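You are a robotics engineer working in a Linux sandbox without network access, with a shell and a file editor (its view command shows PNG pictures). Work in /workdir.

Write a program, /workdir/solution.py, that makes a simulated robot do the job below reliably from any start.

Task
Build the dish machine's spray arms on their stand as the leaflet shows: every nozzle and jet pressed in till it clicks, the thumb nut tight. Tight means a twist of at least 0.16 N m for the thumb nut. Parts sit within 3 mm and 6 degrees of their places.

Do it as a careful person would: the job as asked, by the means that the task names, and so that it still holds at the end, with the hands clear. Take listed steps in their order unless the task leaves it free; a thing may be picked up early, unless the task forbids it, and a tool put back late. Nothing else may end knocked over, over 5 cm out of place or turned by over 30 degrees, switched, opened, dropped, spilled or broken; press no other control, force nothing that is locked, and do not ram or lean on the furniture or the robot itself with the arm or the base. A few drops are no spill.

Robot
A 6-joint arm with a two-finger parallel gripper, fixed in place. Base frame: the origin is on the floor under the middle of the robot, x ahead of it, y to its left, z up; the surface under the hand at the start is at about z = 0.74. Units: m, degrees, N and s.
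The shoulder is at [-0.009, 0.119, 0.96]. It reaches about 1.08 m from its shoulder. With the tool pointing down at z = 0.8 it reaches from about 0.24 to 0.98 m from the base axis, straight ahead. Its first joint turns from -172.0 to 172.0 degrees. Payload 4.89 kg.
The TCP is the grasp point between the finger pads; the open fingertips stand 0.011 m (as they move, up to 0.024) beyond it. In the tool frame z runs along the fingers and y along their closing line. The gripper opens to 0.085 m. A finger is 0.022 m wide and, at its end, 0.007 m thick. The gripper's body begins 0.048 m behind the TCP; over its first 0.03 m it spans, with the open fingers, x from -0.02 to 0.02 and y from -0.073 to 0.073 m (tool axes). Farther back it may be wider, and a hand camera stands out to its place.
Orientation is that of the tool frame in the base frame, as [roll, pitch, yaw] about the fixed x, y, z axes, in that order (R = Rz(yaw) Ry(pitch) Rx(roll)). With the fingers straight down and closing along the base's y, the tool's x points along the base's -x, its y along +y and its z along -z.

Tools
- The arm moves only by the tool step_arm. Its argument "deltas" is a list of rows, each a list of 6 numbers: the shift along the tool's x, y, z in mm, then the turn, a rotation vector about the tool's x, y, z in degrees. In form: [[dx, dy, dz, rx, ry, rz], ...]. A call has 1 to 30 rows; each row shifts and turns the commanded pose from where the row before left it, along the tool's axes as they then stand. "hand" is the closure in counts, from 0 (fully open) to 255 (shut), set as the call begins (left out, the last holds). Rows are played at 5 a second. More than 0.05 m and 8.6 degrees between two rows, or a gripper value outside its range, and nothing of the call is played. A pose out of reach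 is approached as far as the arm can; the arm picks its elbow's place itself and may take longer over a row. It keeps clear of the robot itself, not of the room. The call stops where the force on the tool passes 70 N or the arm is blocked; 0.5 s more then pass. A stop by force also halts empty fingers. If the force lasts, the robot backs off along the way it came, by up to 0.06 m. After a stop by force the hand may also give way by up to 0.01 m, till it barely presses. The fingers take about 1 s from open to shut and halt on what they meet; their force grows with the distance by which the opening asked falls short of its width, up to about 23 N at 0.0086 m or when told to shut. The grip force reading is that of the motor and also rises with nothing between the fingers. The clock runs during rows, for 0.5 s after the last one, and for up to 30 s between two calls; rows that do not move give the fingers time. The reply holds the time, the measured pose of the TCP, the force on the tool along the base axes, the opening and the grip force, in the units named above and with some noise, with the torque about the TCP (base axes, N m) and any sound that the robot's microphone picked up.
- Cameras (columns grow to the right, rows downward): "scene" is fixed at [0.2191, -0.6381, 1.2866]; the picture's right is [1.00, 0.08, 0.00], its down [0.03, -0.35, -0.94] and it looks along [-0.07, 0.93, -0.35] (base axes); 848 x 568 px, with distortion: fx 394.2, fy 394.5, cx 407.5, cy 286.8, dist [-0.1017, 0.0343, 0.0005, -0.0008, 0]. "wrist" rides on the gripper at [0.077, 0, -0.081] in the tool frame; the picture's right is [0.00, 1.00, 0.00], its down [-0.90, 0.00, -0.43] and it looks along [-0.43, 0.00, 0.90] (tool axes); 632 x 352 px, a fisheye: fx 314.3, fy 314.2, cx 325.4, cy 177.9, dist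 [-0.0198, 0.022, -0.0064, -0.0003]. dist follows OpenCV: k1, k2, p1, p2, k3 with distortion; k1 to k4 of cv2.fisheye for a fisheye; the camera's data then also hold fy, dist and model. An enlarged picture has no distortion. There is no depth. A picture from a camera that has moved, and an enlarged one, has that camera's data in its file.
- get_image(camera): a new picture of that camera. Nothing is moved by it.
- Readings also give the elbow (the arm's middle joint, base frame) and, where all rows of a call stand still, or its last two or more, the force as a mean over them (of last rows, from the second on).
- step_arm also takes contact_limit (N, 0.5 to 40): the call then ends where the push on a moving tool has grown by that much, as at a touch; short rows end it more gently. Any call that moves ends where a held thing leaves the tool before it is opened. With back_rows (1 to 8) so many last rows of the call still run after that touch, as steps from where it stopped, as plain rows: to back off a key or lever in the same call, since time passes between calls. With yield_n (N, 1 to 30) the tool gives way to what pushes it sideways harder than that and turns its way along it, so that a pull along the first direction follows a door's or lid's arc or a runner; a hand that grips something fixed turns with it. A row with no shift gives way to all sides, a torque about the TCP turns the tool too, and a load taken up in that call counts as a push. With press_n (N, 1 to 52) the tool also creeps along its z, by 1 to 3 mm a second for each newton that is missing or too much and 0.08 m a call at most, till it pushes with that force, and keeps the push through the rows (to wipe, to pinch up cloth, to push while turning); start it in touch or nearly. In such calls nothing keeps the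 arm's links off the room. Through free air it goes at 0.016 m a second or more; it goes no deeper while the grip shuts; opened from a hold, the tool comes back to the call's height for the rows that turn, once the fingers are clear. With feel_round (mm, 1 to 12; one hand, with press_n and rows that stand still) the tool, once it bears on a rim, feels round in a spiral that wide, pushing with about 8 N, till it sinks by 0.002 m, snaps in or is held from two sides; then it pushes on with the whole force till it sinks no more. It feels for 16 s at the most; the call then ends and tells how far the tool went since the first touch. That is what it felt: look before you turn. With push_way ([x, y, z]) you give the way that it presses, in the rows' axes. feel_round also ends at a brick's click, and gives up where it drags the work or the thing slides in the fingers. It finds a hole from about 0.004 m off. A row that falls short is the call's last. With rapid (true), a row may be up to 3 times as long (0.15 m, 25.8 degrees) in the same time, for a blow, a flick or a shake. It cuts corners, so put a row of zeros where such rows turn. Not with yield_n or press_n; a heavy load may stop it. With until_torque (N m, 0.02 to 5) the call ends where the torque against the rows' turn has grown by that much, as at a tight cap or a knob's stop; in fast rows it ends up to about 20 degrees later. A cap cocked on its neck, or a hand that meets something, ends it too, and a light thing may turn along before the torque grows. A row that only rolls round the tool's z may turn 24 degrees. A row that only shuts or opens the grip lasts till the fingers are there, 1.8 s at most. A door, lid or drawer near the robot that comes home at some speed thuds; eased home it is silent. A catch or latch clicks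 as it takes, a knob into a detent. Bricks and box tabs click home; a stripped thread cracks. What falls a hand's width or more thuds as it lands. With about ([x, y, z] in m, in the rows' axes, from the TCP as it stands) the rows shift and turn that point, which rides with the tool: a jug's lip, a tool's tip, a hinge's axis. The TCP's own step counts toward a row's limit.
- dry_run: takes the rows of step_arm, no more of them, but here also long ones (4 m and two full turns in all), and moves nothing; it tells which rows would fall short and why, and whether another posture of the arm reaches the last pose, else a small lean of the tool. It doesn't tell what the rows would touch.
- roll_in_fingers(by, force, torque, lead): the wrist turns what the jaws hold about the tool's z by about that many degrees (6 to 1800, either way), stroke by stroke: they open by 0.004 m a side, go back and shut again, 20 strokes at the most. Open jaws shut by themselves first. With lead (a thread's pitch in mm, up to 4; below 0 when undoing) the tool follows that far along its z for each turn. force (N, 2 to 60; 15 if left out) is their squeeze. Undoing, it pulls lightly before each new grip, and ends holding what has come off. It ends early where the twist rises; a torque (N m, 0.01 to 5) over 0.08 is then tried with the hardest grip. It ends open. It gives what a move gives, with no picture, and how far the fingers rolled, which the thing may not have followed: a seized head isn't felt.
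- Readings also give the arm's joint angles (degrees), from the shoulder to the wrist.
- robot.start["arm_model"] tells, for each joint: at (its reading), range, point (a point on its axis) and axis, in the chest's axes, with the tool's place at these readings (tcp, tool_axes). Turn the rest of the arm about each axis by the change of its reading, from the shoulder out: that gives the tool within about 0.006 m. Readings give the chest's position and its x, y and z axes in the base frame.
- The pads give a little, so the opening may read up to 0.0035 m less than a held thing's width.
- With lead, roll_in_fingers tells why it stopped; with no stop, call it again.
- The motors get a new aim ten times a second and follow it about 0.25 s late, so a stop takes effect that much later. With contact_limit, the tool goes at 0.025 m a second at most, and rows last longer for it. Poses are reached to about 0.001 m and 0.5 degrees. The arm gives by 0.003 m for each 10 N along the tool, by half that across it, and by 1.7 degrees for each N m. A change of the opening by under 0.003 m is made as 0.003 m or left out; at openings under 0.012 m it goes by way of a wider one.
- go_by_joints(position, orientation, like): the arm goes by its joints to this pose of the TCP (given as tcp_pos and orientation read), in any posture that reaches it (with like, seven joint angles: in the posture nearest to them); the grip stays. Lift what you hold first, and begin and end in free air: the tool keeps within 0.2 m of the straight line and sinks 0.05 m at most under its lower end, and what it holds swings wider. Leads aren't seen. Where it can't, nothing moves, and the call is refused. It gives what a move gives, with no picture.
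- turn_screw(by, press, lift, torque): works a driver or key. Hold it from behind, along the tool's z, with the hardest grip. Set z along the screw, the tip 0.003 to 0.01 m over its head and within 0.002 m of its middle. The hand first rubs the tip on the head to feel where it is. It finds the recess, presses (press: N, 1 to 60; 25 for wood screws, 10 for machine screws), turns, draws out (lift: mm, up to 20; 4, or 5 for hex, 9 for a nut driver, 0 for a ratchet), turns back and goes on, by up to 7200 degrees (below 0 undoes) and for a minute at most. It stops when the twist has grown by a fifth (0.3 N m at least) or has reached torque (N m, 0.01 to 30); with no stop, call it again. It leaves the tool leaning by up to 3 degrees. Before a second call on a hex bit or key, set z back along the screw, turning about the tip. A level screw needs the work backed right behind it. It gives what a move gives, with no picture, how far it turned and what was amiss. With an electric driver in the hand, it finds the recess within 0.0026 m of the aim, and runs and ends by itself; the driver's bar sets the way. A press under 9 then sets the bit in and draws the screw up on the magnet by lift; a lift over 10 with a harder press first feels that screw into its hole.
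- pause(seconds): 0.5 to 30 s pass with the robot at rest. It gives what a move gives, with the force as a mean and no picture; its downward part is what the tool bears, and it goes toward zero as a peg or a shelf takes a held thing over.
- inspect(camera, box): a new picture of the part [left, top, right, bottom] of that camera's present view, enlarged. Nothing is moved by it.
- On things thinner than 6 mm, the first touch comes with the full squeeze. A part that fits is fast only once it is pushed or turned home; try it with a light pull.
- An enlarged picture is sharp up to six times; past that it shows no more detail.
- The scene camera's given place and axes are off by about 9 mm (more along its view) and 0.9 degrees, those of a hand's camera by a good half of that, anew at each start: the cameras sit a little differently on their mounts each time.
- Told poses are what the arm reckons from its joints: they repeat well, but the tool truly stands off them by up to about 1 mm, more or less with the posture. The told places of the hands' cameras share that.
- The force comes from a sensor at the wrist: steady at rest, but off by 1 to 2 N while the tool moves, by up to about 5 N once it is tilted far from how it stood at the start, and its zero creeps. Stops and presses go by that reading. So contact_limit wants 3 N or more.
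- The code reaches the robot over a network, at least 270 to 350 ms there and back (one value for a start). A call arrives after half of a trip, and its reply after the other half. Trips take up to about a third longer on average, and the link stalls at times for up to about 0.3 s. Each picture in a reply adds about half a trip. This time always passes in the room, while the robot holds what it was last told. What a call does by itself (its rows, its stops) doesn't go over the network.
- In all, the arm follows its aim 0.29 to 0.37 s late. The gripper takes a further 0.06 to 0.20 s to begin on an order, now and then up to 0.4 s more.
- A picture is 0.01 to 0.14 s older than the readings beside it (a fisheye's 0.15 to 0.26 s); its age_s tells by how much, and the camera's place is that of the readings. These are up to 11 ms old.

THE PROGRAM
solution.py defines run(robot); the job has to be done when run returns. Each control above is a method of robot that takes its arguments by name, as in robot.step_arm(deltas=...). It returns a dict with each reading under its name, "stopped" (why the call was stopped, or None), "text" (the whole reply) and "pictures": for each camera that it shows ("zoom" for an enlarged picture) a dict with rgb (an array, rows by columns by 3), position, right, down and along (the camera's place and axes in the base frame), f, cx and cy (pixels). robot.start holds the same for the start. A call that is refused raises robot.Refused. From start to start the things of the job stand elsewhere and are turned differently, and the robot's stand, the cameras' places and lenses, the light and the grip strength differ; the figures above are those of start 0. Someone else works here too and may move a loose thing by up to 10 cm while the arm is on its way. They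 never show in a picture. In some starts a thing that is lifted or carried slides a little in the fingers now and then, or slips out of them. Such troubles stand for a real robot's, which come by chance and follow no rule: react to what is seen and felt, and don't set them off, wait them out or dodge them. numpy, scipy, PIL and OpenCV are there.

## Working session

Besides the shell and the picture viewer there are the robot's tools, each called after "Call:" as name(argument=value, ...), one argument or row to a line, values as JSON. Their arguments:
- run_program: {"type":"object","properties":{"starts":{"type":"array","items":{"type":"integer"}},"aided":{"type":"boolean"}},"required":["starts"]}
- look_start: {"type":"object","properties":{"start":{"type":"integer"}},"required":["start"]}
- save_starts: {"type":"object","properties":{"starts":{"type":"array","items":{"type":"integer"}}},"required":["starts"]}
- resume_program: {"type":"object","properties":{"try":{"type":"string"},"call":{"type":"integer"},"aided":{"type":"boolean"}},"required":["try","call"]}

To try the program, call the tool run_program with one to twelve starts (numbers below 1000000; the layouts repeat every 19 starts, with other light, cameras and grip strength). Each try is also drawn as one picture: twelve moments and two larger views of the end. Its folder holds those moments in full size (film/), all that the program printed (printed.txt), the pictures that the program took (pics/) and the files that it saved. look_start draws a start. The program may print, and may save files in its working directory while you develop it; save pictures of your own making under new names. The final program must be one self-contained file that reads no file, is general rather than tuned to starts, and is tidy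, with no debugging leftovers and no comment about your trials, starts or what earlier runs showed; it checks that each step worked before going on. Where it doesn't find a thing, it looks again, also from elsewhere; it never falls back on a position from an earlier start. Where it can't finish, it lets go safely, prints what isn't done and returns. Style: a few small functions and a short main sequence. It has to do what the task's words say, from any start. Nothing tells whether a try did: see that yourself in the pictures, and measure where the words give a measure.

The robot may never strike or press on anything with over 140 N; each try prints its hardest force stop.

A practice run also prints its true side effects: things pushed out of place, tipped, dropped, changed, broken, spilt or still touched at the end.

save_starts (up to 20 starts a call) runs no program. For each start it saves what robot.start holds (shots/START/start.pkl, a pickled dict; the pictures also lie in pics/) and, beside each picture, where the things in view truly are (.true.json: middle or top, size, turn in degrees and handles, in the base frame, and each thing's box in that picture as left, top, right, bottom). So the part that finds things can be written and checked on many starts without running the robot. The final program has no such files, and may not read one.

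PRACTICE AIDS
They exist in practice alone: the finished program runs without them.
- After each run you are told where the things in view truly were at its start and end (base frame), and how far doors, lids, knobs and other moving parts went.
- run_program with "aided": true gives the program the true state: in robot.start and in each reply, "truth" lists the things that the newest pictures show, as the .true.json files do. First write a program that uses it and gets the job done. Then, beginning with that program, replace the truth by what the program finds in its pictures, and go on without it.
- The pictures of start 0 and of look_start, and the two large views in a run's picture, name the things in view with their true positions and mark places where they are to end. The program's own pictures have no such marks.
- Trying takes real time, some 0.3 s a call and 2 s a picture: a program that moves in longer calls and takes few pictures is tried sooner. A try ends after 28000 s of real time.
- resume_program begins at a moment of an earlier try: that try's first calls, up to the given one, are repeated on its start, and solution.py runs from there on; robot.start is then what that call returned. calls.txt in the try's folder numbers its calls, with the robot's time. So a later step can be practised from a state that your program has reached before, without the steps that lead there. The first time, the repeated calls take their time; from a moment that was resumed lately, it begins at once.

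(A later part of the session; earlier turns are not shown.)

Call:
run_program(
  starts=[2,3,8,9,14,16],
)

```text
start 2: the program ran to its end; ended at 1253 s after 523 calls; force stops 0; side effects: none; picture: runs/034_start2/film.png
truly, at the start (base frame, m): wash arm middle [0.445, 0.454, 0.751], turned -21.0 degrees; rinse arm middle [0.222, 0.583, 0.748], turned 70.0 degrees; thrust bearing middle [0.548, 0.039, 0.745], turned 5.0 degrees; spacer sleeve middle [0.838, -0.109, 0.753], turned -138.0 degrees; top washer middle [0.467, 0.081, 0.744], turned -61.0 degrees; wash nozzle middle [0.978, 0.06, 0.75], turned 156.0 degrees; wash nozzle middle [0.646, -0.19, 0.75], turned -157.0 degrees; wash nozzle middle [0.637, 0.072, 0.75], turned 58.0 degrees; wash nozzle middle [0.953, -0.001, 0.75], turned 153.0 degrees; wash nozzle middle [0.54, -0.087, 0.75], turned 11.0 degrees; wash nozzle middle [0.72, -0.079, 0.75], turned -88.0 degrees; rinse jet middle [0.679, 0.308, 0.748], turned 39.0 degrees; rinse jet middle [0.903, -0.028, 0.748], turned -32.0 degrees; rinse jet middle [0.585, 0.132, 0.754], turned -124.0 degrees; rinse jet middle [0.526, -0.048, 0.748], turned 109.0 degrees; thumb nut middle [0.683, -0.002, 0.757], turned 128.0 degrees
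truly, at the end (base frame, m): wash arm middle [0.542, 0.275, 0.764], turned -50.0 degrees; rinse arm middle [0.222, 0.583, 0.748], turned 70.0 degrees; thrust bearing middle [0.509, 0.227, 0.765], turned 47.0 degrees; spacer sleeve middle [0.838, -0.109, 0.753], turned -138.0 degrees; top washer middle [0.467, 0.081, 0.744], turned -61.0 degrees; wash nozzle middle [0.978, 0.06, 0.75], turned 156.0 degrees; wash nozzle middle [0.646, -0.19, 0.75], turned -157.0 degrees; wash nozzle middle [0.637, 0.072, 0.75], turned 58.0 degrees; wash nozzle middle [0.953, -0.001, 0.75], turned 153.0 degrees; wash nozzle middle [0.54, -0.087, 0.75], turned 11.0 degrees; wash nozzle middle [0.72, -0.079, 0.75], turned -88.0 degrees; rinse jet middle [0.679, 0.308, 0.748], turned 39.0 degrees; rinse jet middle [0.903, -0.028, 0.748], turned -32.0 degrees; rinse jet middle [0.735, 0.209, 0.748], turned -150.0 degrees; rinse jet middle [0.526, -0.048, 0.748], turned 109.0 degrees; thumb nut middle [0.683, -0.002, 0.757], turned 128.0 degrees
elf, goal, opening)
  File "solution.py", line 1411, in travel
    return self.arm.land(self.planner.way([start, *chain(*legs)], np.vstack(points)), opening)
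           ~~~~~~~~~~~~~^^^^^^^^^^^^^^^^^^^^^^^^^^^^^^^^^^^^^^^^^^^^^^^^^^^^^^^^^^^^^^^^^^^^^^
  File "solution.py", line 1043, in land
    stopped = self.follow([*poses[:-1], shifted(goal, 3 * Z), goal, goal], opening)
  File "solution.py", line 1017, in follow
    stopped = self.call("step_arm", deltas=rows[first:first + 30], **options)
  File "solution.py", line 2156, in _call2
    raise RuntimeError('call cap')
RuntimeError: call cap

done 1 troubles 7 |

start 3: the program ran to its end; ended at 1248 s after 523 calls; force stops 0; side effects: none; picture: runs/034_start3/film.png
truly, at the start (base frame, m): wash arm middle [0.173, 0.616, 0.751], turned 61.0 degrees; rinse arm middle [0.253, 0.418, 0.748], turned -117.0 degrees; thrust bearing middle [0.367, 0.158, 0.745], turned 7.0 degrees; spacer sleeve middle [0.493, 0.0, 0.753], turned -51.0 degrees; top washer middle [0.539, 0.287, 0.744], turned 0.0 degrees; wash nozzle middle [0.804, 0.153, 0.75], turned -1.0 degrees; wash nozzle middle [0.651, 0.259, 0.75], turned 169.0 degrees; wash nozzle middle [0.453, -0.003, 0.75], turned 155.0 degrees; wash nozzle middle [0.76, 0.095, 0.758], turned -161.0 degrees; wash nozzle middle [0.467, 0.057, 0.75], turned 179.0 degrees; wash nozzle middle [0.769, 0.219, 0.75], turned -87.0 degrees; rinse jet middle [0.701, -0.045, 0.748], turned 38.0 degrees; rinse jet middle [0.804, 0.045, 0.748], turned 170.0 degrees; rinse jet middle [0.556, 0.047, 0.756], turned -122.0 degrees; rinse jet middle [0.492, 0.1, 0.748], turned -64.0 degrees; thumb nut middle [0.573, -0.081, 0.749], turned 114.0 degrees
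truly, at the end (base frame, m): wash arm middle [0.262, 0.517, 0.762], turned 81.0 degrees; rinse arm middle [0.256, 0.415, 0.748], turned -118.0 degrees; thrust bearing middle [0.438, 0.297, 0.765], turned 13.0 degrees; spacer sleeve middle [0.493, 0.0, 0.753], turned -51.0 degrees; top washer middle [0.539, 0.287, 0.744], turned 0.0 degrees; wash nozzle middle [0.804, 0.153, 0.75], turned -1.0 degrees; wash nozzle middle [0.651, 0.259, 0.75], turned 169.0 degrees; wash nozzle middle [0.453, -0.003, 0.75], turned 155.0 degrees; wash nozzle middle [0.76, 0.095, 0.758], turned -161.0 degrees; wash nozzle middle [0.467, 0.057, 0.75], turned 179.0 degrees; wash nozzle middle [0.769, 0.219, 0.75], turned -87.0 degrees; rinse jet middle [0.701, -0.045, 0.748], turned 38.0 degrees; rinse jet middle [0.804, 0.045, 0.748], turned 170.0 degrees; rinse jet middle [0.556, 0.047, 0.756], turned -122.0 degrees; rinse jet middle [0.492, 0.1, 0.748], turned -64.0 degrees; thumb nut middle [0.573, -0.081, 0.749], turned 114.0 degrees
46, in from_above
    arm.move(high_pose(heading), FULL_OPENING)
    ~~~~~~~~^^^^^^^^^^^^^^^^^^^^^^^^^^^^^^^^^^
  File "solution.py", line 1054, in move
    self.land(self.line(self.aim, goal), opening)
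    ~~~~~~~~~^^^^^^^^^^^^^^^^^^^^^^^^^^^^^^^^^^^^
  File "solution.py", line 1043, in land
    stopped = self.follow([*poses[:-1], shifted(goal, 3 * Z), goal, goal], opening)
  File "solution.py", line 1017, in follow
    stopped = self.call("step_arm", deltas=rows[first:first + 30], **options)
  File "solution.py", line 2156, in _call2
    raise RuntimeError('call cap')
RuntimeError: call cap

done 1 troubles 7 |

start 8: the program ran to its end; ended at 1321 s after 522 calls; force stops 0; side effects: none; picture: runs/034_start8/film.png
truly, at the start (base frame, m): wash arm middle [0.434, 0.435, 0.751], turned -178.0 degrees; rinse arm middle [0.286, 0.656, 0.748], turned 83.0 degrees; thrust bearing middle [0.593, 0.029, 0.745], turned 136.0 degrees; spacer sleeve middle [0.528, 0.059, 0.757], turned -167.0 degrees; top washer middle [0.691, 0.397, 0.744], turned -96.0 degrees; wash nozzle middle [0.724, -0.131, 0.75], turned 73.0 degrees; wash nozzle middle [0.717, 0.341, 0.75], turned -26.0 degrees; wash nozzle middle [0.801, -0.103, 0.75], turned 157.0 degrees; wash nozzle middle [0.465, 0.141, 0.75], turned 1.0 degrees; wash nozzle middle [0.749, 0.159, 0.75], turned -175.0 degrees; wash nozzle middle [0.641, -0.107, 0.75], turned 95.0 degrees; rinse jet middle [0.518, 0.141, 0.748], turned 31.0 degrees; rinse jet middle [0.55, 0.125, 0.748], turned -150.0 degrees; rinse jet middle [0.588, -0.039, 0.748], turned 13.0 degrees; rinse jet middle [0.639, 0.104, 0.748], turned 0.0 degrees; thumb nut middle [0.811, 0.237, 0.749], turned 169.0 degrees
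truly, at the end (base frame, m): wash arm middle [0.463, 0.364, 0.784], turned 153.0 degrees; rinse arm middle [0.286, 0.656, 0.748], turned 83.0 degrees; thrust bearing middle [0.545, 0.261, 0.765], turned -157.0 degrees; spacer sleeve middle [0.528, 0.059, 0.757], turned -167.0 degrees; top washer middle [0.691, 0.397, 0.744], turned -96.0 degrees; wash nozzle middle [0.724, -0.131, 0.75], turned 73.0 degrees; wash nozzle middle [0.717, 0.341, 0.75], turned -26.0 degrees; wash nozzle middle [0.801, -0.103, 0.75], turned 157.0 degrees; wash nozzle middle [0.465, 0.141, 0.75], turned 1.0 degrees; wash nozzle middle [0.749, 0.159, 0.75], turned -175.0 degrees; wash nozzle middle [0.641, -0.107, 0.75], turned 95.0 degrees; rinse jet middle [0.409, 0.562, 0.748], turned 110.0 degrees; rinse jet middle [0.55, 0.125, 0.748], turned -150.0 degrees; rinse jet middle [0.588, -0.039, 0.748], turned 13.0 degrees; rinse jet middle [0.695, 0.247, 0.748], turned 51.0 degrees; thumb nut middle [0.811, 0.237, 0.749], turned 169.0 degrees
trouble)
    ~~~~~~~~^^^^^^^^^^^^^^^^^
  File "solution.py", line 1875, in recover
    arm.lift(30)
    ~~~~~~~~^^^^
  File "solution.py", line 1070, in lift
    self.follow([shifted(self.aim, height * min((i + 1) / count, 1) * Z) for i in range(count + 1)], opening)
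    ~~~~~~~~~~~^^^^^^^^^^^^^^^^^^^^^^^^^^^^^^^^^^^^^^^^^^^^^^^^^^^^^^^^^^^^^^^^^^^^^^^^^^^^^^^^^^^^^^^^^^^^^^
  File "solution.py", line 1017, in follow
    stopped = self.call("step_arm", deltas=rows[first:first + 30], **options)
  File "solution.py", line 2156, in _call2
    raise RuntimeError('call cap')
RuntimeError: call cap

done 1 troubles 7 |

start 9: the program ran to its end; ended at 1345 s after 522 calls; force stops 0; side effects: none; picture: runs/034_start9/film.png
truly, at the start (base frame, m): wash arm middle [0.438, 0.364, 0.751], turned 68.0 degrees; rinse arm middle [0.367, 0.538, 0.748], turned -140.0 degrees; thrust bearing middle [0.956, 0.087, 0.745], turned -150.0 degrees; spacer sleeve middle [0.602, 0.065, 0.757], turned 65.0 degrees; top washer middle [0.695, 0.24, 0.744], turned 156.0 degrees; wash nozzle middle [0.714, 0.323, 0.75], turned 20.0 degrees; wash nozzle middle [0.778, -0.167, 0.75], turned -26.0 degrees; wash nozzle middle [0.657, -0.102, 0.75], turned 165.0 degrees; wash nozzle middle [0.622, 0.13, 0.75], turned -148.0 degrees; wash nozzle middle [0.569, -0.046, 0.75], turned -55.0 degrees; wash nozzle middle [0.978, -0.012, 0.75], turned 76.0 degrees; rinse jet middle [0.71, 0.205, 0.748], turned 178.0 degrees; rinse jet middle [0.774, -0.031, 0.756], turned -37.0 degrees; rinse jet middle [0.948, -0.04, 0.748], turned 128.0 degrees; rinse jet middle [0.569, 0.201, 0.756], turned 175.0 degrees; thumb nut middle [0.434, 0.131, 0.749], turned 166.0 degrees
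truly, at the end (base frame, m): wash arm middle [0.419, 0.356, 0.758], turned 81.0 degrees; rinse arm middle [0.367, 0.538, 0.748], turned -140.0 degrees; thrust bearing middle [0.58, 0.227, 0.765], turned -109.0 degrees; spacer sleeve middle [0.602, 0.065, 0.757], turned 65.0 degrees; top washer middle [0.54, 0.476, 0.744], turned 111.0 degrees; wash nozzle middle [0.714, 0.323, 0.75], turned 20.0 degrees; wash nozzle middle [0.778, -0.167, 0.75], turned -26.0 degrees; wash nozzle middle [0.657, -0.102, 0.75], turned 165.0 degrees; wash nozzle middle [0.566, 0.377, 0.75], turned -150.0 degrees; wash nozzle middle [0.569, -0.046, 0.75], turned -55.0 degrees; wash nozzle middle [0.978, -0.012, 0.75], turned 76.0 degrees; rinse jet middle [0.71, 0.205, 0.748], turned 178.0 degrees; rinse jet middle [0.774, -0.031, 0.756], turned -37.0 degrees; rinse jet middle [0.948, -0.04, 0.748], turned 128.0 degrees; rinse jet middle [0.251, 0.597, 0.748], turned 109.0 degrees; thumb nut middle [0.434, 0.131, 0.749], turned 166.0 degrees
46, in from_above
    arm.move(high_pose(heading), FULL_OPENING)
    ~~~~~~~~^^^^^^^^^^^^^^^^^^^^^^^^^^^^^^^^^^
  File "solution.py", line 1054, in move
    self.land(self.line(self.aim, goal), opening)
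    ~~~~~~~~~^^^^^^^^^^^^^^^^^^^^^^^^^^^^^^^^^^^^
  File "solution.py", line 1043, in land
    stopped = self.follow([*poses[:-1], shifted(goal, 3 * Z), goal, goal], opening)
  File "solution.py", line 1017, in follow
    stopped = self.call("step_arm", deltas=rows[first:first + 30], **options)
  File "solution.py", line 2156, in _call2
    raise RuntimeError('call cap')
RuntimeError: call cap

done 1 troubles 6 |

start 14: the program ran to its end; ended at 1348 s after 521 calls; force stops 0; side effects: none; picture: runs/034_start14/film.png
truly, at the start (base frame, m): wash arm middle [0.378, 0.577, 0.751], turned -149.0 degrees; rinse arm middle [0.259, 0.676, 0.748], turned -136.0 degrees; thrust bearing middle [0.601, 0.469, 0.752], turned 136.0 degrees; spacer sleeve middle [0.605, 0.247, 0.757], turned -93.0 degrees; top washer middle [0.433, 0.278, 0.744], turned 52.0 degrees; wash nozzle middle [0.721, 0.275, 0.75], turned -171.0 degrees; wash nozzle middle [0.66, 0.398, 0.75], turned 112.0 degrees; wash nozzle middle [0.727, 0.19, 0.758], turned 105.0 degrees; wash nozzle middle [0.892, 0.152, 0.75], turned 58.0 degrees; wash nozzle middle [0.582, 0.122, 0.75], turned -77.0 degrees; wash nozzle middle [0.695, -0.009, 0.75], turned 32.0 degrees; rinse jet middle [0.644, 0.009, 0.748], turned -139.0 degrees; rinse jet middle [0.555, 0.273, 0.748], turned 33.0 degrees; rinse jet middle [0.738, 0.383, 0.748], turned 65.0 degrees; rinse jet middle [0.61, 0.331, 0.754], turned 133.0 degrees; thumb nut middle [0.957, 0.351, 0.749], turned -159.0 degrees
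truly, at the end (base frame, m): wash arm middle [0.544, 0.482, 0.776], turned 163.0 degrees; rinse arm middle [0.259, 0.676, 0.748], turned -136.0 degrees; thrust bearing middle [0.545, 0.404, 0.765], turned 19.0 degrees; spacer sleeve middle [0.605, 0.247, 0.757], turned -93.0 degrees; top washer middle [0.433, 0.278, 0.744], turned 52.0 degrees; wash nozzle middle [0.721, 0.275, 0.75], turned -171.0 degrees; wash nozzle middle [0.308, 0.529, 0.75], turned 50.0 degrees; wash nozzle middle [0.727, 0.19, 0.758], turned 105.0 degrees; wash nozzle middle [0.892, 0.152, 0.75], turned 58.0 degrees; wash nozzle middle [0.582, 0.122, 0.75], turned -77.0 degrees; wash nozzle middle [0.695, -0.009, 0.75], turned 32.0 degrees; rinse jet middle [0.644, 0.009, 0.748], turned -139.0 degrees; rinse jet middle [0.555, 0.273, 0.748], turned 33.0 degrees; rinse jet middle [0.738, 0.383, 0.748], turned 65.0 degrees; rinse jet middle [0.387, 0.413, 0.748], turned -30.0 degrees; thumb nut middle [0.957, 0.351, 0.749], turned -159.0 degrees
46, in from_above
    arm.move(high_pose(heading), FULL_OPENING)
    ~~~~~~~~^^^^^^^^^^^^^^^^^^^^^^^^^^^^^^^^^^
  File "solution.py", line 1054, in move
    self.land(self.line(self.aim, goal), opening)
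    ~~~~~~~~~^^^^^^^^^^^^^^^^^^^^^^^^^^^^^^^^^^^^
  File "solution.py", line 1043, in land
    stopped = self.follow([*poses[:-1], shifted(goal, 3 * Z), goal, goal], opening)
  File "solution.py", line 1017, in follow
    stopped = self.call("step_arm", deltas=rows[first:first + 30], **options)
  File "solution.py", line 2156, in _call2
    raise RuntimeError('call cap')
RuntimeError: call cap

done 1 troubles 6 |

start 16: the program ran to its end; ended at 626 s after 236 calls; force stops 0; side effects: none; picture: runs/034_start16/film.png
truly, at the start (base frame, m): wash arm middle [0.272, 0.63, 0.751], turned 109.0 degrees; rinse arm middle [0.092, 0.609, 0.748], turned -55.0 degrees; thrust bearing middle [0.716, -0.05, 0.745], turned -98.0 degrees; spacer sleeve middle [0.439, 0.207, 0.757], turned 91.0 degrees; top washer middle [0.651, 0.262, 0.744], turned 22.0 degrees; wash nozzle middle [0.593, 0.365, 0.75], turned 93.0 degrees; wash nozzle middle [0.583, 0.212, 0.75], turned -149.0 degrees; wash nozzle middle [0.542, 0.2, 0.756], turned 49.0 degrees; wash nozzle middle [0.703, 0.236, 0.75], turned 160.0 degrees; wash nozzle middle [0.799, 0.038, 0.75], turned -42.0 degrees; wash nozzle middle [0.715, 0.284, 0.75], turned -114.0 degrees; rinse jet middle [0.482, 0.048, 0.748], turned 162.0 degrees; rinse jet middle [0.424, 0.041, 0.748], turned 88.0 degrees; rinse jet middle [0.666, -0.089, 0.748], turned 105.0 degrees; rinse jet middle [0.502, -0.063, 0.748], turned -61.0 degrees; thumb nut middle [0.476, -0.018, 0.749], turned -117.0 degrees
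truly, at the end (base frame, m): wash arm middle [0.438, 0.297, 0.781], turned 135.0 degrees; rinse arm middle [0.439, 0.297, 0.834], turned -135.0 degrees; thrust bearing middle [0.439, 0.297, 0.765], turned -137.0 degrees; spacer sleeve middle [0.438, 0.298, 0.809], turned 89.0 degrees; top washer middle [0.651, 0.262, 0.744], turned 22.0 degrees; wash nozzle middle [0.593, 0.365, 0.75], turned 93.0 degrees; wash nozzle middle [0.583, 0.212, 0.75], turned -149.0 degrees; wash nozzle middle [0.446, 0.496, 0.75], turned 89.0 degrees; wash nozzle middle [0.703, 0.236, 0.75], turned 160.0 degrees; wash nozzle middle [0.799, 0.038, 0.75], turned -42.0 degrees; wash nozzle middle [0.715, 0.284, 0.75], turned -114.0 degrees; rinse jet middle [0.482, 0.048, 0.748], turned 162.0 degrees; rinse jet middle [0.424, 0.041, 0.748], turned 88.0 degrees; rinse jet middle [0.666, -0.089, 0.748], turned 105.0 degrees; rinse jet middle [0.502, -0.063, 0.748], turned -61.0 degrees; thumb nut middle [0.476, -0.018, 0.749], turned -117.0 degrees
done 4 troubles 4 | Stopped, as the arms are on. Not done: wash nozzle, rinse jet, top washer, thumb nut.
```

```bash
cd /workdir && ls && wc -l dev/src/*.py && cat dev/build.sh
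```

```text
__pycache__
dev
pics
runs
shots
solution.py
start0
v
  132 dev/src/00_head.py
  202 dev/src/10_shapes.py
  233 dev/src/20_vision.py
  169 dev/src/30_detect.py
  186 dev/src/35_bench.py
  158 dev/src/40_arm.py
  101 dev/src/50_plan.py
  206 dev/src/55_grip.py
  220 dev/src/60_job.py
  382 dev/src/70_handle.py
 1989 total
#!/bin/bash
# build.sh [tail.py ...] : solution.py = src + tails ; dev/lib.py = src
cd /workdir; cat dev/src/*.py > dev/lib.py; cat dev/lib.py "$@" > solution.py; python3 -m py_compile solution.py
```

```bash
cd /workdir && cat dev/src/00_head.py dev/src/10_shapes.py
```

```text
"""Builds the dish machine's spray arms on their stand.

The hand camera maps the bench and is calibrated on the stand. Each part is measured by fitting
its known shape to the edges in a picture, gripped from a direction that is clear, measured again
in the hand, seated and checked. Lengths are in mm, angles in degrees and poses are 4 x 4 matrices.
"""
import re
from collections import deque
from contextlib import suppress
from dataclasses import dataclass, field, replace
from functools import cached_property, lru_cache
from itertools import chain, islice, product

import cv2
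import numpy as np
from scipy.linalg import block_diag
from scipy.spatial.transform import Rotation

X, Y, Z = np.eye(3)
BENCH_LEVEL = 740.0
EASY_REACH = 560.0


class Trouble(Exception):
    """A step did not work out."""


class OutOfReach(Trouble):
    """The arm cannot take a pose."""


# ---------------------------------------------------------------- geometry

def unit(v):
    return v / np.maximum(np.linalg.norm(v, axis=-1, keepdims=True), 1e-9)


def dot(a, b):
    return np.sum(a * b, axis=-1)


def turn(axis, degrees):
    """The rotation about an axis; either may be an array of many."""
    return Rotation.from_rotvec(np.asarray(degrees, float)[..., None] * axis, degrees=True).as_matrix()


def angle_between(a, b):
    return np.degrees(np.arccos(np.clip(dot(unit(a), unit(b)), -1, 1)))


def swing(a, b):
    """The shortest rotation that takes direction a to direction b."""
    axis = np.cross(a, b)
    if np.linalg.norm(axis) < 1e-6:
        axis = np.cross(a, X if abs(a[0]) < 0.9 else Y)
    return turn(unit(axis), angle_between(a, b))


def pose(place=(0, 0, 0), rotation=np.eye(3)):
    place, rotation = np.asarray(place, float), np.asarray(rotation, float)
    T = np.zeros(np.broadcast_shapes(place.shape[:-1], rotation.shape[:-2]) + (4, 4))
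    T[..., :3, :3], T[..., :3, 3], T[..., 3, 3] = rotation, place, 1
    return T


def flat_pose(place, heading):
    return pose(place, turn(Z, heading))


def spun(heading):
    return flat_pose((0, 0, 0), heading)


def aimed(place, heading, lean):
    """A tool pose whose fingers lean from straight down toward a heading, with the camera behind them."""
    return pose(place, turn(Z, heading) @ turn(Y, -np.asarray(lean, float)) @ np.diag([-1.0, 1, -1]))


def between(first, last, share):
    """The pose that share of the way from the first to the last."""
    way = Rotation.from_matrix(first[:3, :3].T @ last[:3, :3]).as_rotvec()
    return pose((1 - share) * first[:3, 3] + share * last[:3, 3],
                first[:3, :3] @ Rotation.from_rotvec(share * way).as_matrix())


def heading_of(v):
    return np.degrees(np.arctan2(v[..., 1], v[..., 0]))


def distance_out(place):
    """How far a place is from the base's axis."""
    return np.linalg.norm(place[..., :2], axis=-1)


def shifted(T, by):
    return pose(T[..., :3, 3] + by, T[..., :3, :3])


def apply(T, points):
    """The points (one, or rows of them) carried by a pose, or by each of many poses."""
    points = np.asarray(points)
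    place = T[..., :3, 3] if points.ndim == 1 else T[..., None, :3, 3]
    return points @ np.swapaxes(T[..., :3, :3], -1, -2) + place


def inverse(T):
    return np.linalg.inv(T)


def crossing(origins, targets):
    """The point that is nearest to the rays from each origin through its target."""
    rays = unit(np.subtract(targets, origins))
    across = np.eye(3) - rays[:, :, None] * rays[:, None]
    return np.linalg.lstsq(across.sum(0), np.einsum("nij,nj->i", across, origins), rcond=None)[0]


def grid(*values):
    """One column for each list of values, with a row for every combination."""
    return [column.ravel() for column in np.meshgrid(*values, indexing="ij")]


def disc(radius):
    size = 2 * int(round(radius)) + 1
    return cv2.getStructuringElement(cv2.MORPH_ELLIPSE, (size, size))


def fill(image, corners, value):
    """Paints the convex hull of the corners."""
    corners = np.round(np.clip(corners, -2e4, 2e4) * 16).astype(np.int32)
    cv2.fillConvexPoly(image, cv2.convexHull(corners), value, cv2.LINE_8, 4)


# ---------------------------------------------------------------- the kit and the gripper

def box(xs, ys, zs):
    return np.array(list(product(xs, ys, zs)), float)


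def ring(radius, z, x=0.0, y=0.0, count=40):
    angles = np.linspace(0, 2 * np.pi, count, endpoint=False)
    return np.stack([x + radius * np.cos(angles), y + radius * np.sin(angles), np.full(count, z)], 1)


def turned(*profile, x=0.0, y=0.0):
    """A convex body of revolution through the given (radius, height) pairs."""
    return np.vstack([ring(radius, z, x, y) for radius, z in profile])


def rounded(half_x, half_y, radius, z):
    corner = ring(radius, z, count=24) @ turn(Z, 7.5).T
    return corner + np.sign(corner) * [half_x - radius, half_y - radius, 0]


@dataclass(eq=False)
class Kind:
    """What all things of one sort share. The origin is under the middle and z is up."""
    name: str
    solids: list                                # convex pieces, each given by its corners
    marks: list = field(default_factory=list)   # closed lines that show as edges
    tint: str = None                            # the picture layer in which the outline shows
    width: float = 0.0                          # across the faces to grip
    band: tuple = (0.0, 0.0)                    # the heights between which those faces run
    faces: int = 0                              # how many ways it can be gripped; 0 if round
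    count: int = 1
    seat: float = 0.0                           # the height of its origin on the finished stand
    holes: tuple = ()                           # where an arm takes its plugs
    plate: list = None                          # flat pieces that make up its figure from above
    chamfers: list = None                       # the lines that show in place of the marks from very near

    @property
    def height(self):
        return max(solid[:, 2].max() for solid in self.solids)

    @property
    def middle(self):
        return Z * np.mean(self.band)

    @property
    def in_hand(self):
        """The shape as it shows between the fingers, where its sides mirror the steel and lose their tint."""
        return replace(self, tint=self.tint and "log", marks=self.chamfers or self.marks)


def plug_kind(name, tint, count, seat, stem, head):
    """A nozzle or jet from the (radius, top) of its stem and of its head, on which a cone sits."""
    radius, top = head[0], head[1] + 5
    solids = [turned((stem[0] - 1.2, 0), (stem[0], 1.2), stem), turned((radius, stem[1]), head, (0.55 * radius, top))]
    marks = [ring(0.3 * radius, top), ring(0.55 * radius, top)]
    return Kind(name, solids, marks, tint, 2 * radius, (stem[1], head[1]), 0, count, seat)


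def ring_kind(name, tint, radius, height, seat):
    body = turned((radius - 0.6, 0), (radius, 0.6), (radius, height - 0.6), (radius - 0.6, height))
    return Kind(name, [body], [ring(8.4, height), ring(radius - 0.3, height)], tint, 2 * radius, (0, height), seat=seat)


def arm_kind(name, size, holes, hole_radius, seat):
    length, width, height = size
    top, holes = rounded(length / 2, width / 2, 5, height), holes + tuple(-x for x in holes)
    marks = [top, ring(8.6, height)] + [ring(hole_radius, height, x) for x in holes]
    return Kind(name, [np.vstack([top, top * [1, 1, 0]])], marks, None, width, (0, height), 2, 1, seat, holes,
                [top])


def nut_kind():
    side = ring(1, 18, count=64)
    side[:, :2] *= 16.5 - 0.48 * np.cos(np.radians(8 * heading_of(side)))[:, None]
    return Kind("thumb nut", [np.vstack([side, side * [1, 1, 0]])], [side * [0.997, 0.997, 1], ring(5.25, 18)],
                None, 32.2, (0, 18), 8, seat=111, chamfers=[side * [0.983, 0.983, 1], ring(5.55, 18)])


def stand_kind():
    solids = [box((-172, 172), (-22, 22), (0.9, 6)), box((-16, 16), (-127.5, 127.5), (0.9, 6)),
              turned((40, 0.9), (40, 7), (39, 8)), turned((18.1, 8), (18.1, 20))]
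    for s in (1, -1):
        solids += [box((s * 154, s * 166), (-19.5, 19.5), (6, 30)), box((-13.5, 13.5), (s * 112, s * 124), (6, 86))]
        for t in (1, -1):
            solids += [box((s * 154, s * 166), (t * 19.5, t * 25.7), (6, 42.3)),
                       box((t * 13.5, t * 19.7), (s * 112, s * 124), (6, 98.5))]
    screws = [ring(4, 7.3, x, y) for x, y in ((110, 0), (-110, 0), (0, 75), (0, -75))]
    return Kind("stand", solids, [ring(18.1, 20)] + screws, "dark", plate=solids[:3])


def board_kind():
    top = rounded(142, 81, 12, 8)
    sockets = [(x, y, 10.2) for x in (67, 117) for y in (-49, 0, 49)]
    sockets += [(17, y, 8.7) for y in (-49, 0, 49)] + [(-37, -50, 8.7)]
    pegs = [(-38, -2, 6.5), (-42, 45, 6.5), (-106, -37, 4.5), (-107, 42, 6.5)]
    solids = [np.vstack([top, top * [1, 1, 0]])]
    solids += [turned((r, 8), (r, 17), x=x, y=y) for x, y, r in sockets]
    solids += [turned((r, 8), (r, 12), x=x, y=y) for x, y, r in pegs]
    return Kind("nozzle board", solids, [ring(r - 3.5, 17, x, y) for x, y, r in sockets], "white", plate=[top])


def leaflet_kind():
    """The origin is in the middle of its foot, and it leans back along x."""
    strips = [box((x, x + 10), (-210, 210), (0,)) for x in range(0, 150, 10)]
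    sheet = np.array([[0, -210, 2], [0, 210, 2], [148, 210, 258], [148, -210, 258]], float)
    solids = [np.vstack([strip, strip + np.outer(strip[:, 0] * 1.73 + 3, Z)]) for strip in strips]
    return Kind("leaflet", solids, [sheet], plate=[box((0, 40), (-210, 210), (0,))])


STAND, BOARD, LEAFLET, NUT = stand_kind(), board_kind(), leaflet_kind(), nut_kind()
SPINDLE = Kind("spindle", [turned((8, 20), (8, 107)), turned((5, 107), (5, 126))])
BEARING = ring_kind("thrust bearing", "orange", 17, 10, seat=20)
WASH_ARM = arm_kind("wash arm", (340, 36, 22), (50, 95, 140), 6.3, seat=30)
NOZZLE = plug_kind("wash nozzle", "blue", 6, 42, stem=(5.9, 10), head=(10, 22))
SLEEVE = ring_kind("spacer sleeve", "dark", 13, 34, seat=52)
RINSE_ARM = arm_kind("rinse arm", (256, 24, 16), (54, 96), 4.9, seat=86)
JET = plug_kind("rinse jet", "red", 4, 93, stem=(4.3, 9), head=(8, 20))
WASHER = ring_kind("top washer", "green", 15, 9, seat=102)
ORDER = (BEARING, WASH_ARM, NOZZLE, SLEEVE, RINSE_ARM, JET, WASHER, NUT)
ARMS = (WASH_ARM, RINSE_ARM)
PLUGS = {NOZZLE: WASH_ARM, JET: RINSE_ARM}
SMALL = (BEARING, NOZZLE, JET, WASHER, SLEEVE, NUT)
DRAB = {SLEEVE: 8.4, NUT: 5.0}    # shadows can pass for these; they are known by holes of that radius


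@dataclass(eq=False)
class Thing:
    kind: Kind
    pose: np.ndarray
    seated: bool = False
    view: object = None                         # the picture it was last measured in
    quality: float = 0.0                        # how well its shape matched there
    tries: int = 0                              # how often the hand has gone for it

    @property
    def axis(self):
        return self.pose[:3, 2]

    @property
    def lies(self):
        return abs(self.axis[2]) < 0.7

    @property
    def middle(self):
        return apply(self.pose, self.kind.middle)

    @property
    def centre(self):
        return apply(self.pose, Z * self.kind.height / 2)

    @property
    def solids(self):
        return [apply(self.pose, solid) for solid in self.kind.solids]

    @property
    def top(self):
        return np.vstack(self.solids)[:, 2].max()

    @property
    def bottom(self):
        return np.vstack(self.solids)[:, 2].min()

    @property
    def is_sure(self):
        """Whether it is known from more than a glimpse from afar."""
        return self.view is None or self.kind in ARMS or self.view.scale(self.middle) > 2.2


FULL_OPENING = 85.0
PAD_HALF = 11.0


def fingertip(opening):
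    """How far the fingertips stand beyond the TCP; the linkage swings them out as it shuts."""
    return np.sqrt(57.5 ** 2 - (opening / 2 - 5.5) ** 2) - 34.3


def finger_boxes(opening, shut):
    """The space that the fingers sweep from one opening to a smaller one."""
    inner, outer, tip = shut / 2, opening / 2, fingertip(shut)
    return [b for s in (1, -1) for b in (
        box((-PAD_HALF, PAD_HALF), (s * inner, s * (outer + 7)), (tip - 38, tip)),
        box((-8, 8), (s * (outer + 7), s * (outer + 13)), (tip - 38, tip - 8)),
        box((-19.5, 19.5), (s * inner, s * (outer + 33)), (-48, tip - 38)))]


BODY_BOXES = [box((-20, 20), (-73, 73), (-100, -48)), box((-36, 36), (-36, 36), (-190, -100)),
              box((40, 98), (-13, 13), (-115, -84)), box((-57, -35), (-21, 21), (-118, -78))]


def skin(solids, spacing):
    """Points over the faces of the solids' bounding boxes."""
    points = []
    for solid in solids:
        low, high = solid.min(0), solid.max(0)
        cloud = np.stack(grid(*[np.linspace(a, b, int(np.ceil((b - a) / spacing)) + 1)
                                for a, b in zip(low, high)]), 1)
        points.append(cloud[((cloud == low) | (cloud == high)).any(1)])
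    return np.vstack(points).astype(np.float32)
```

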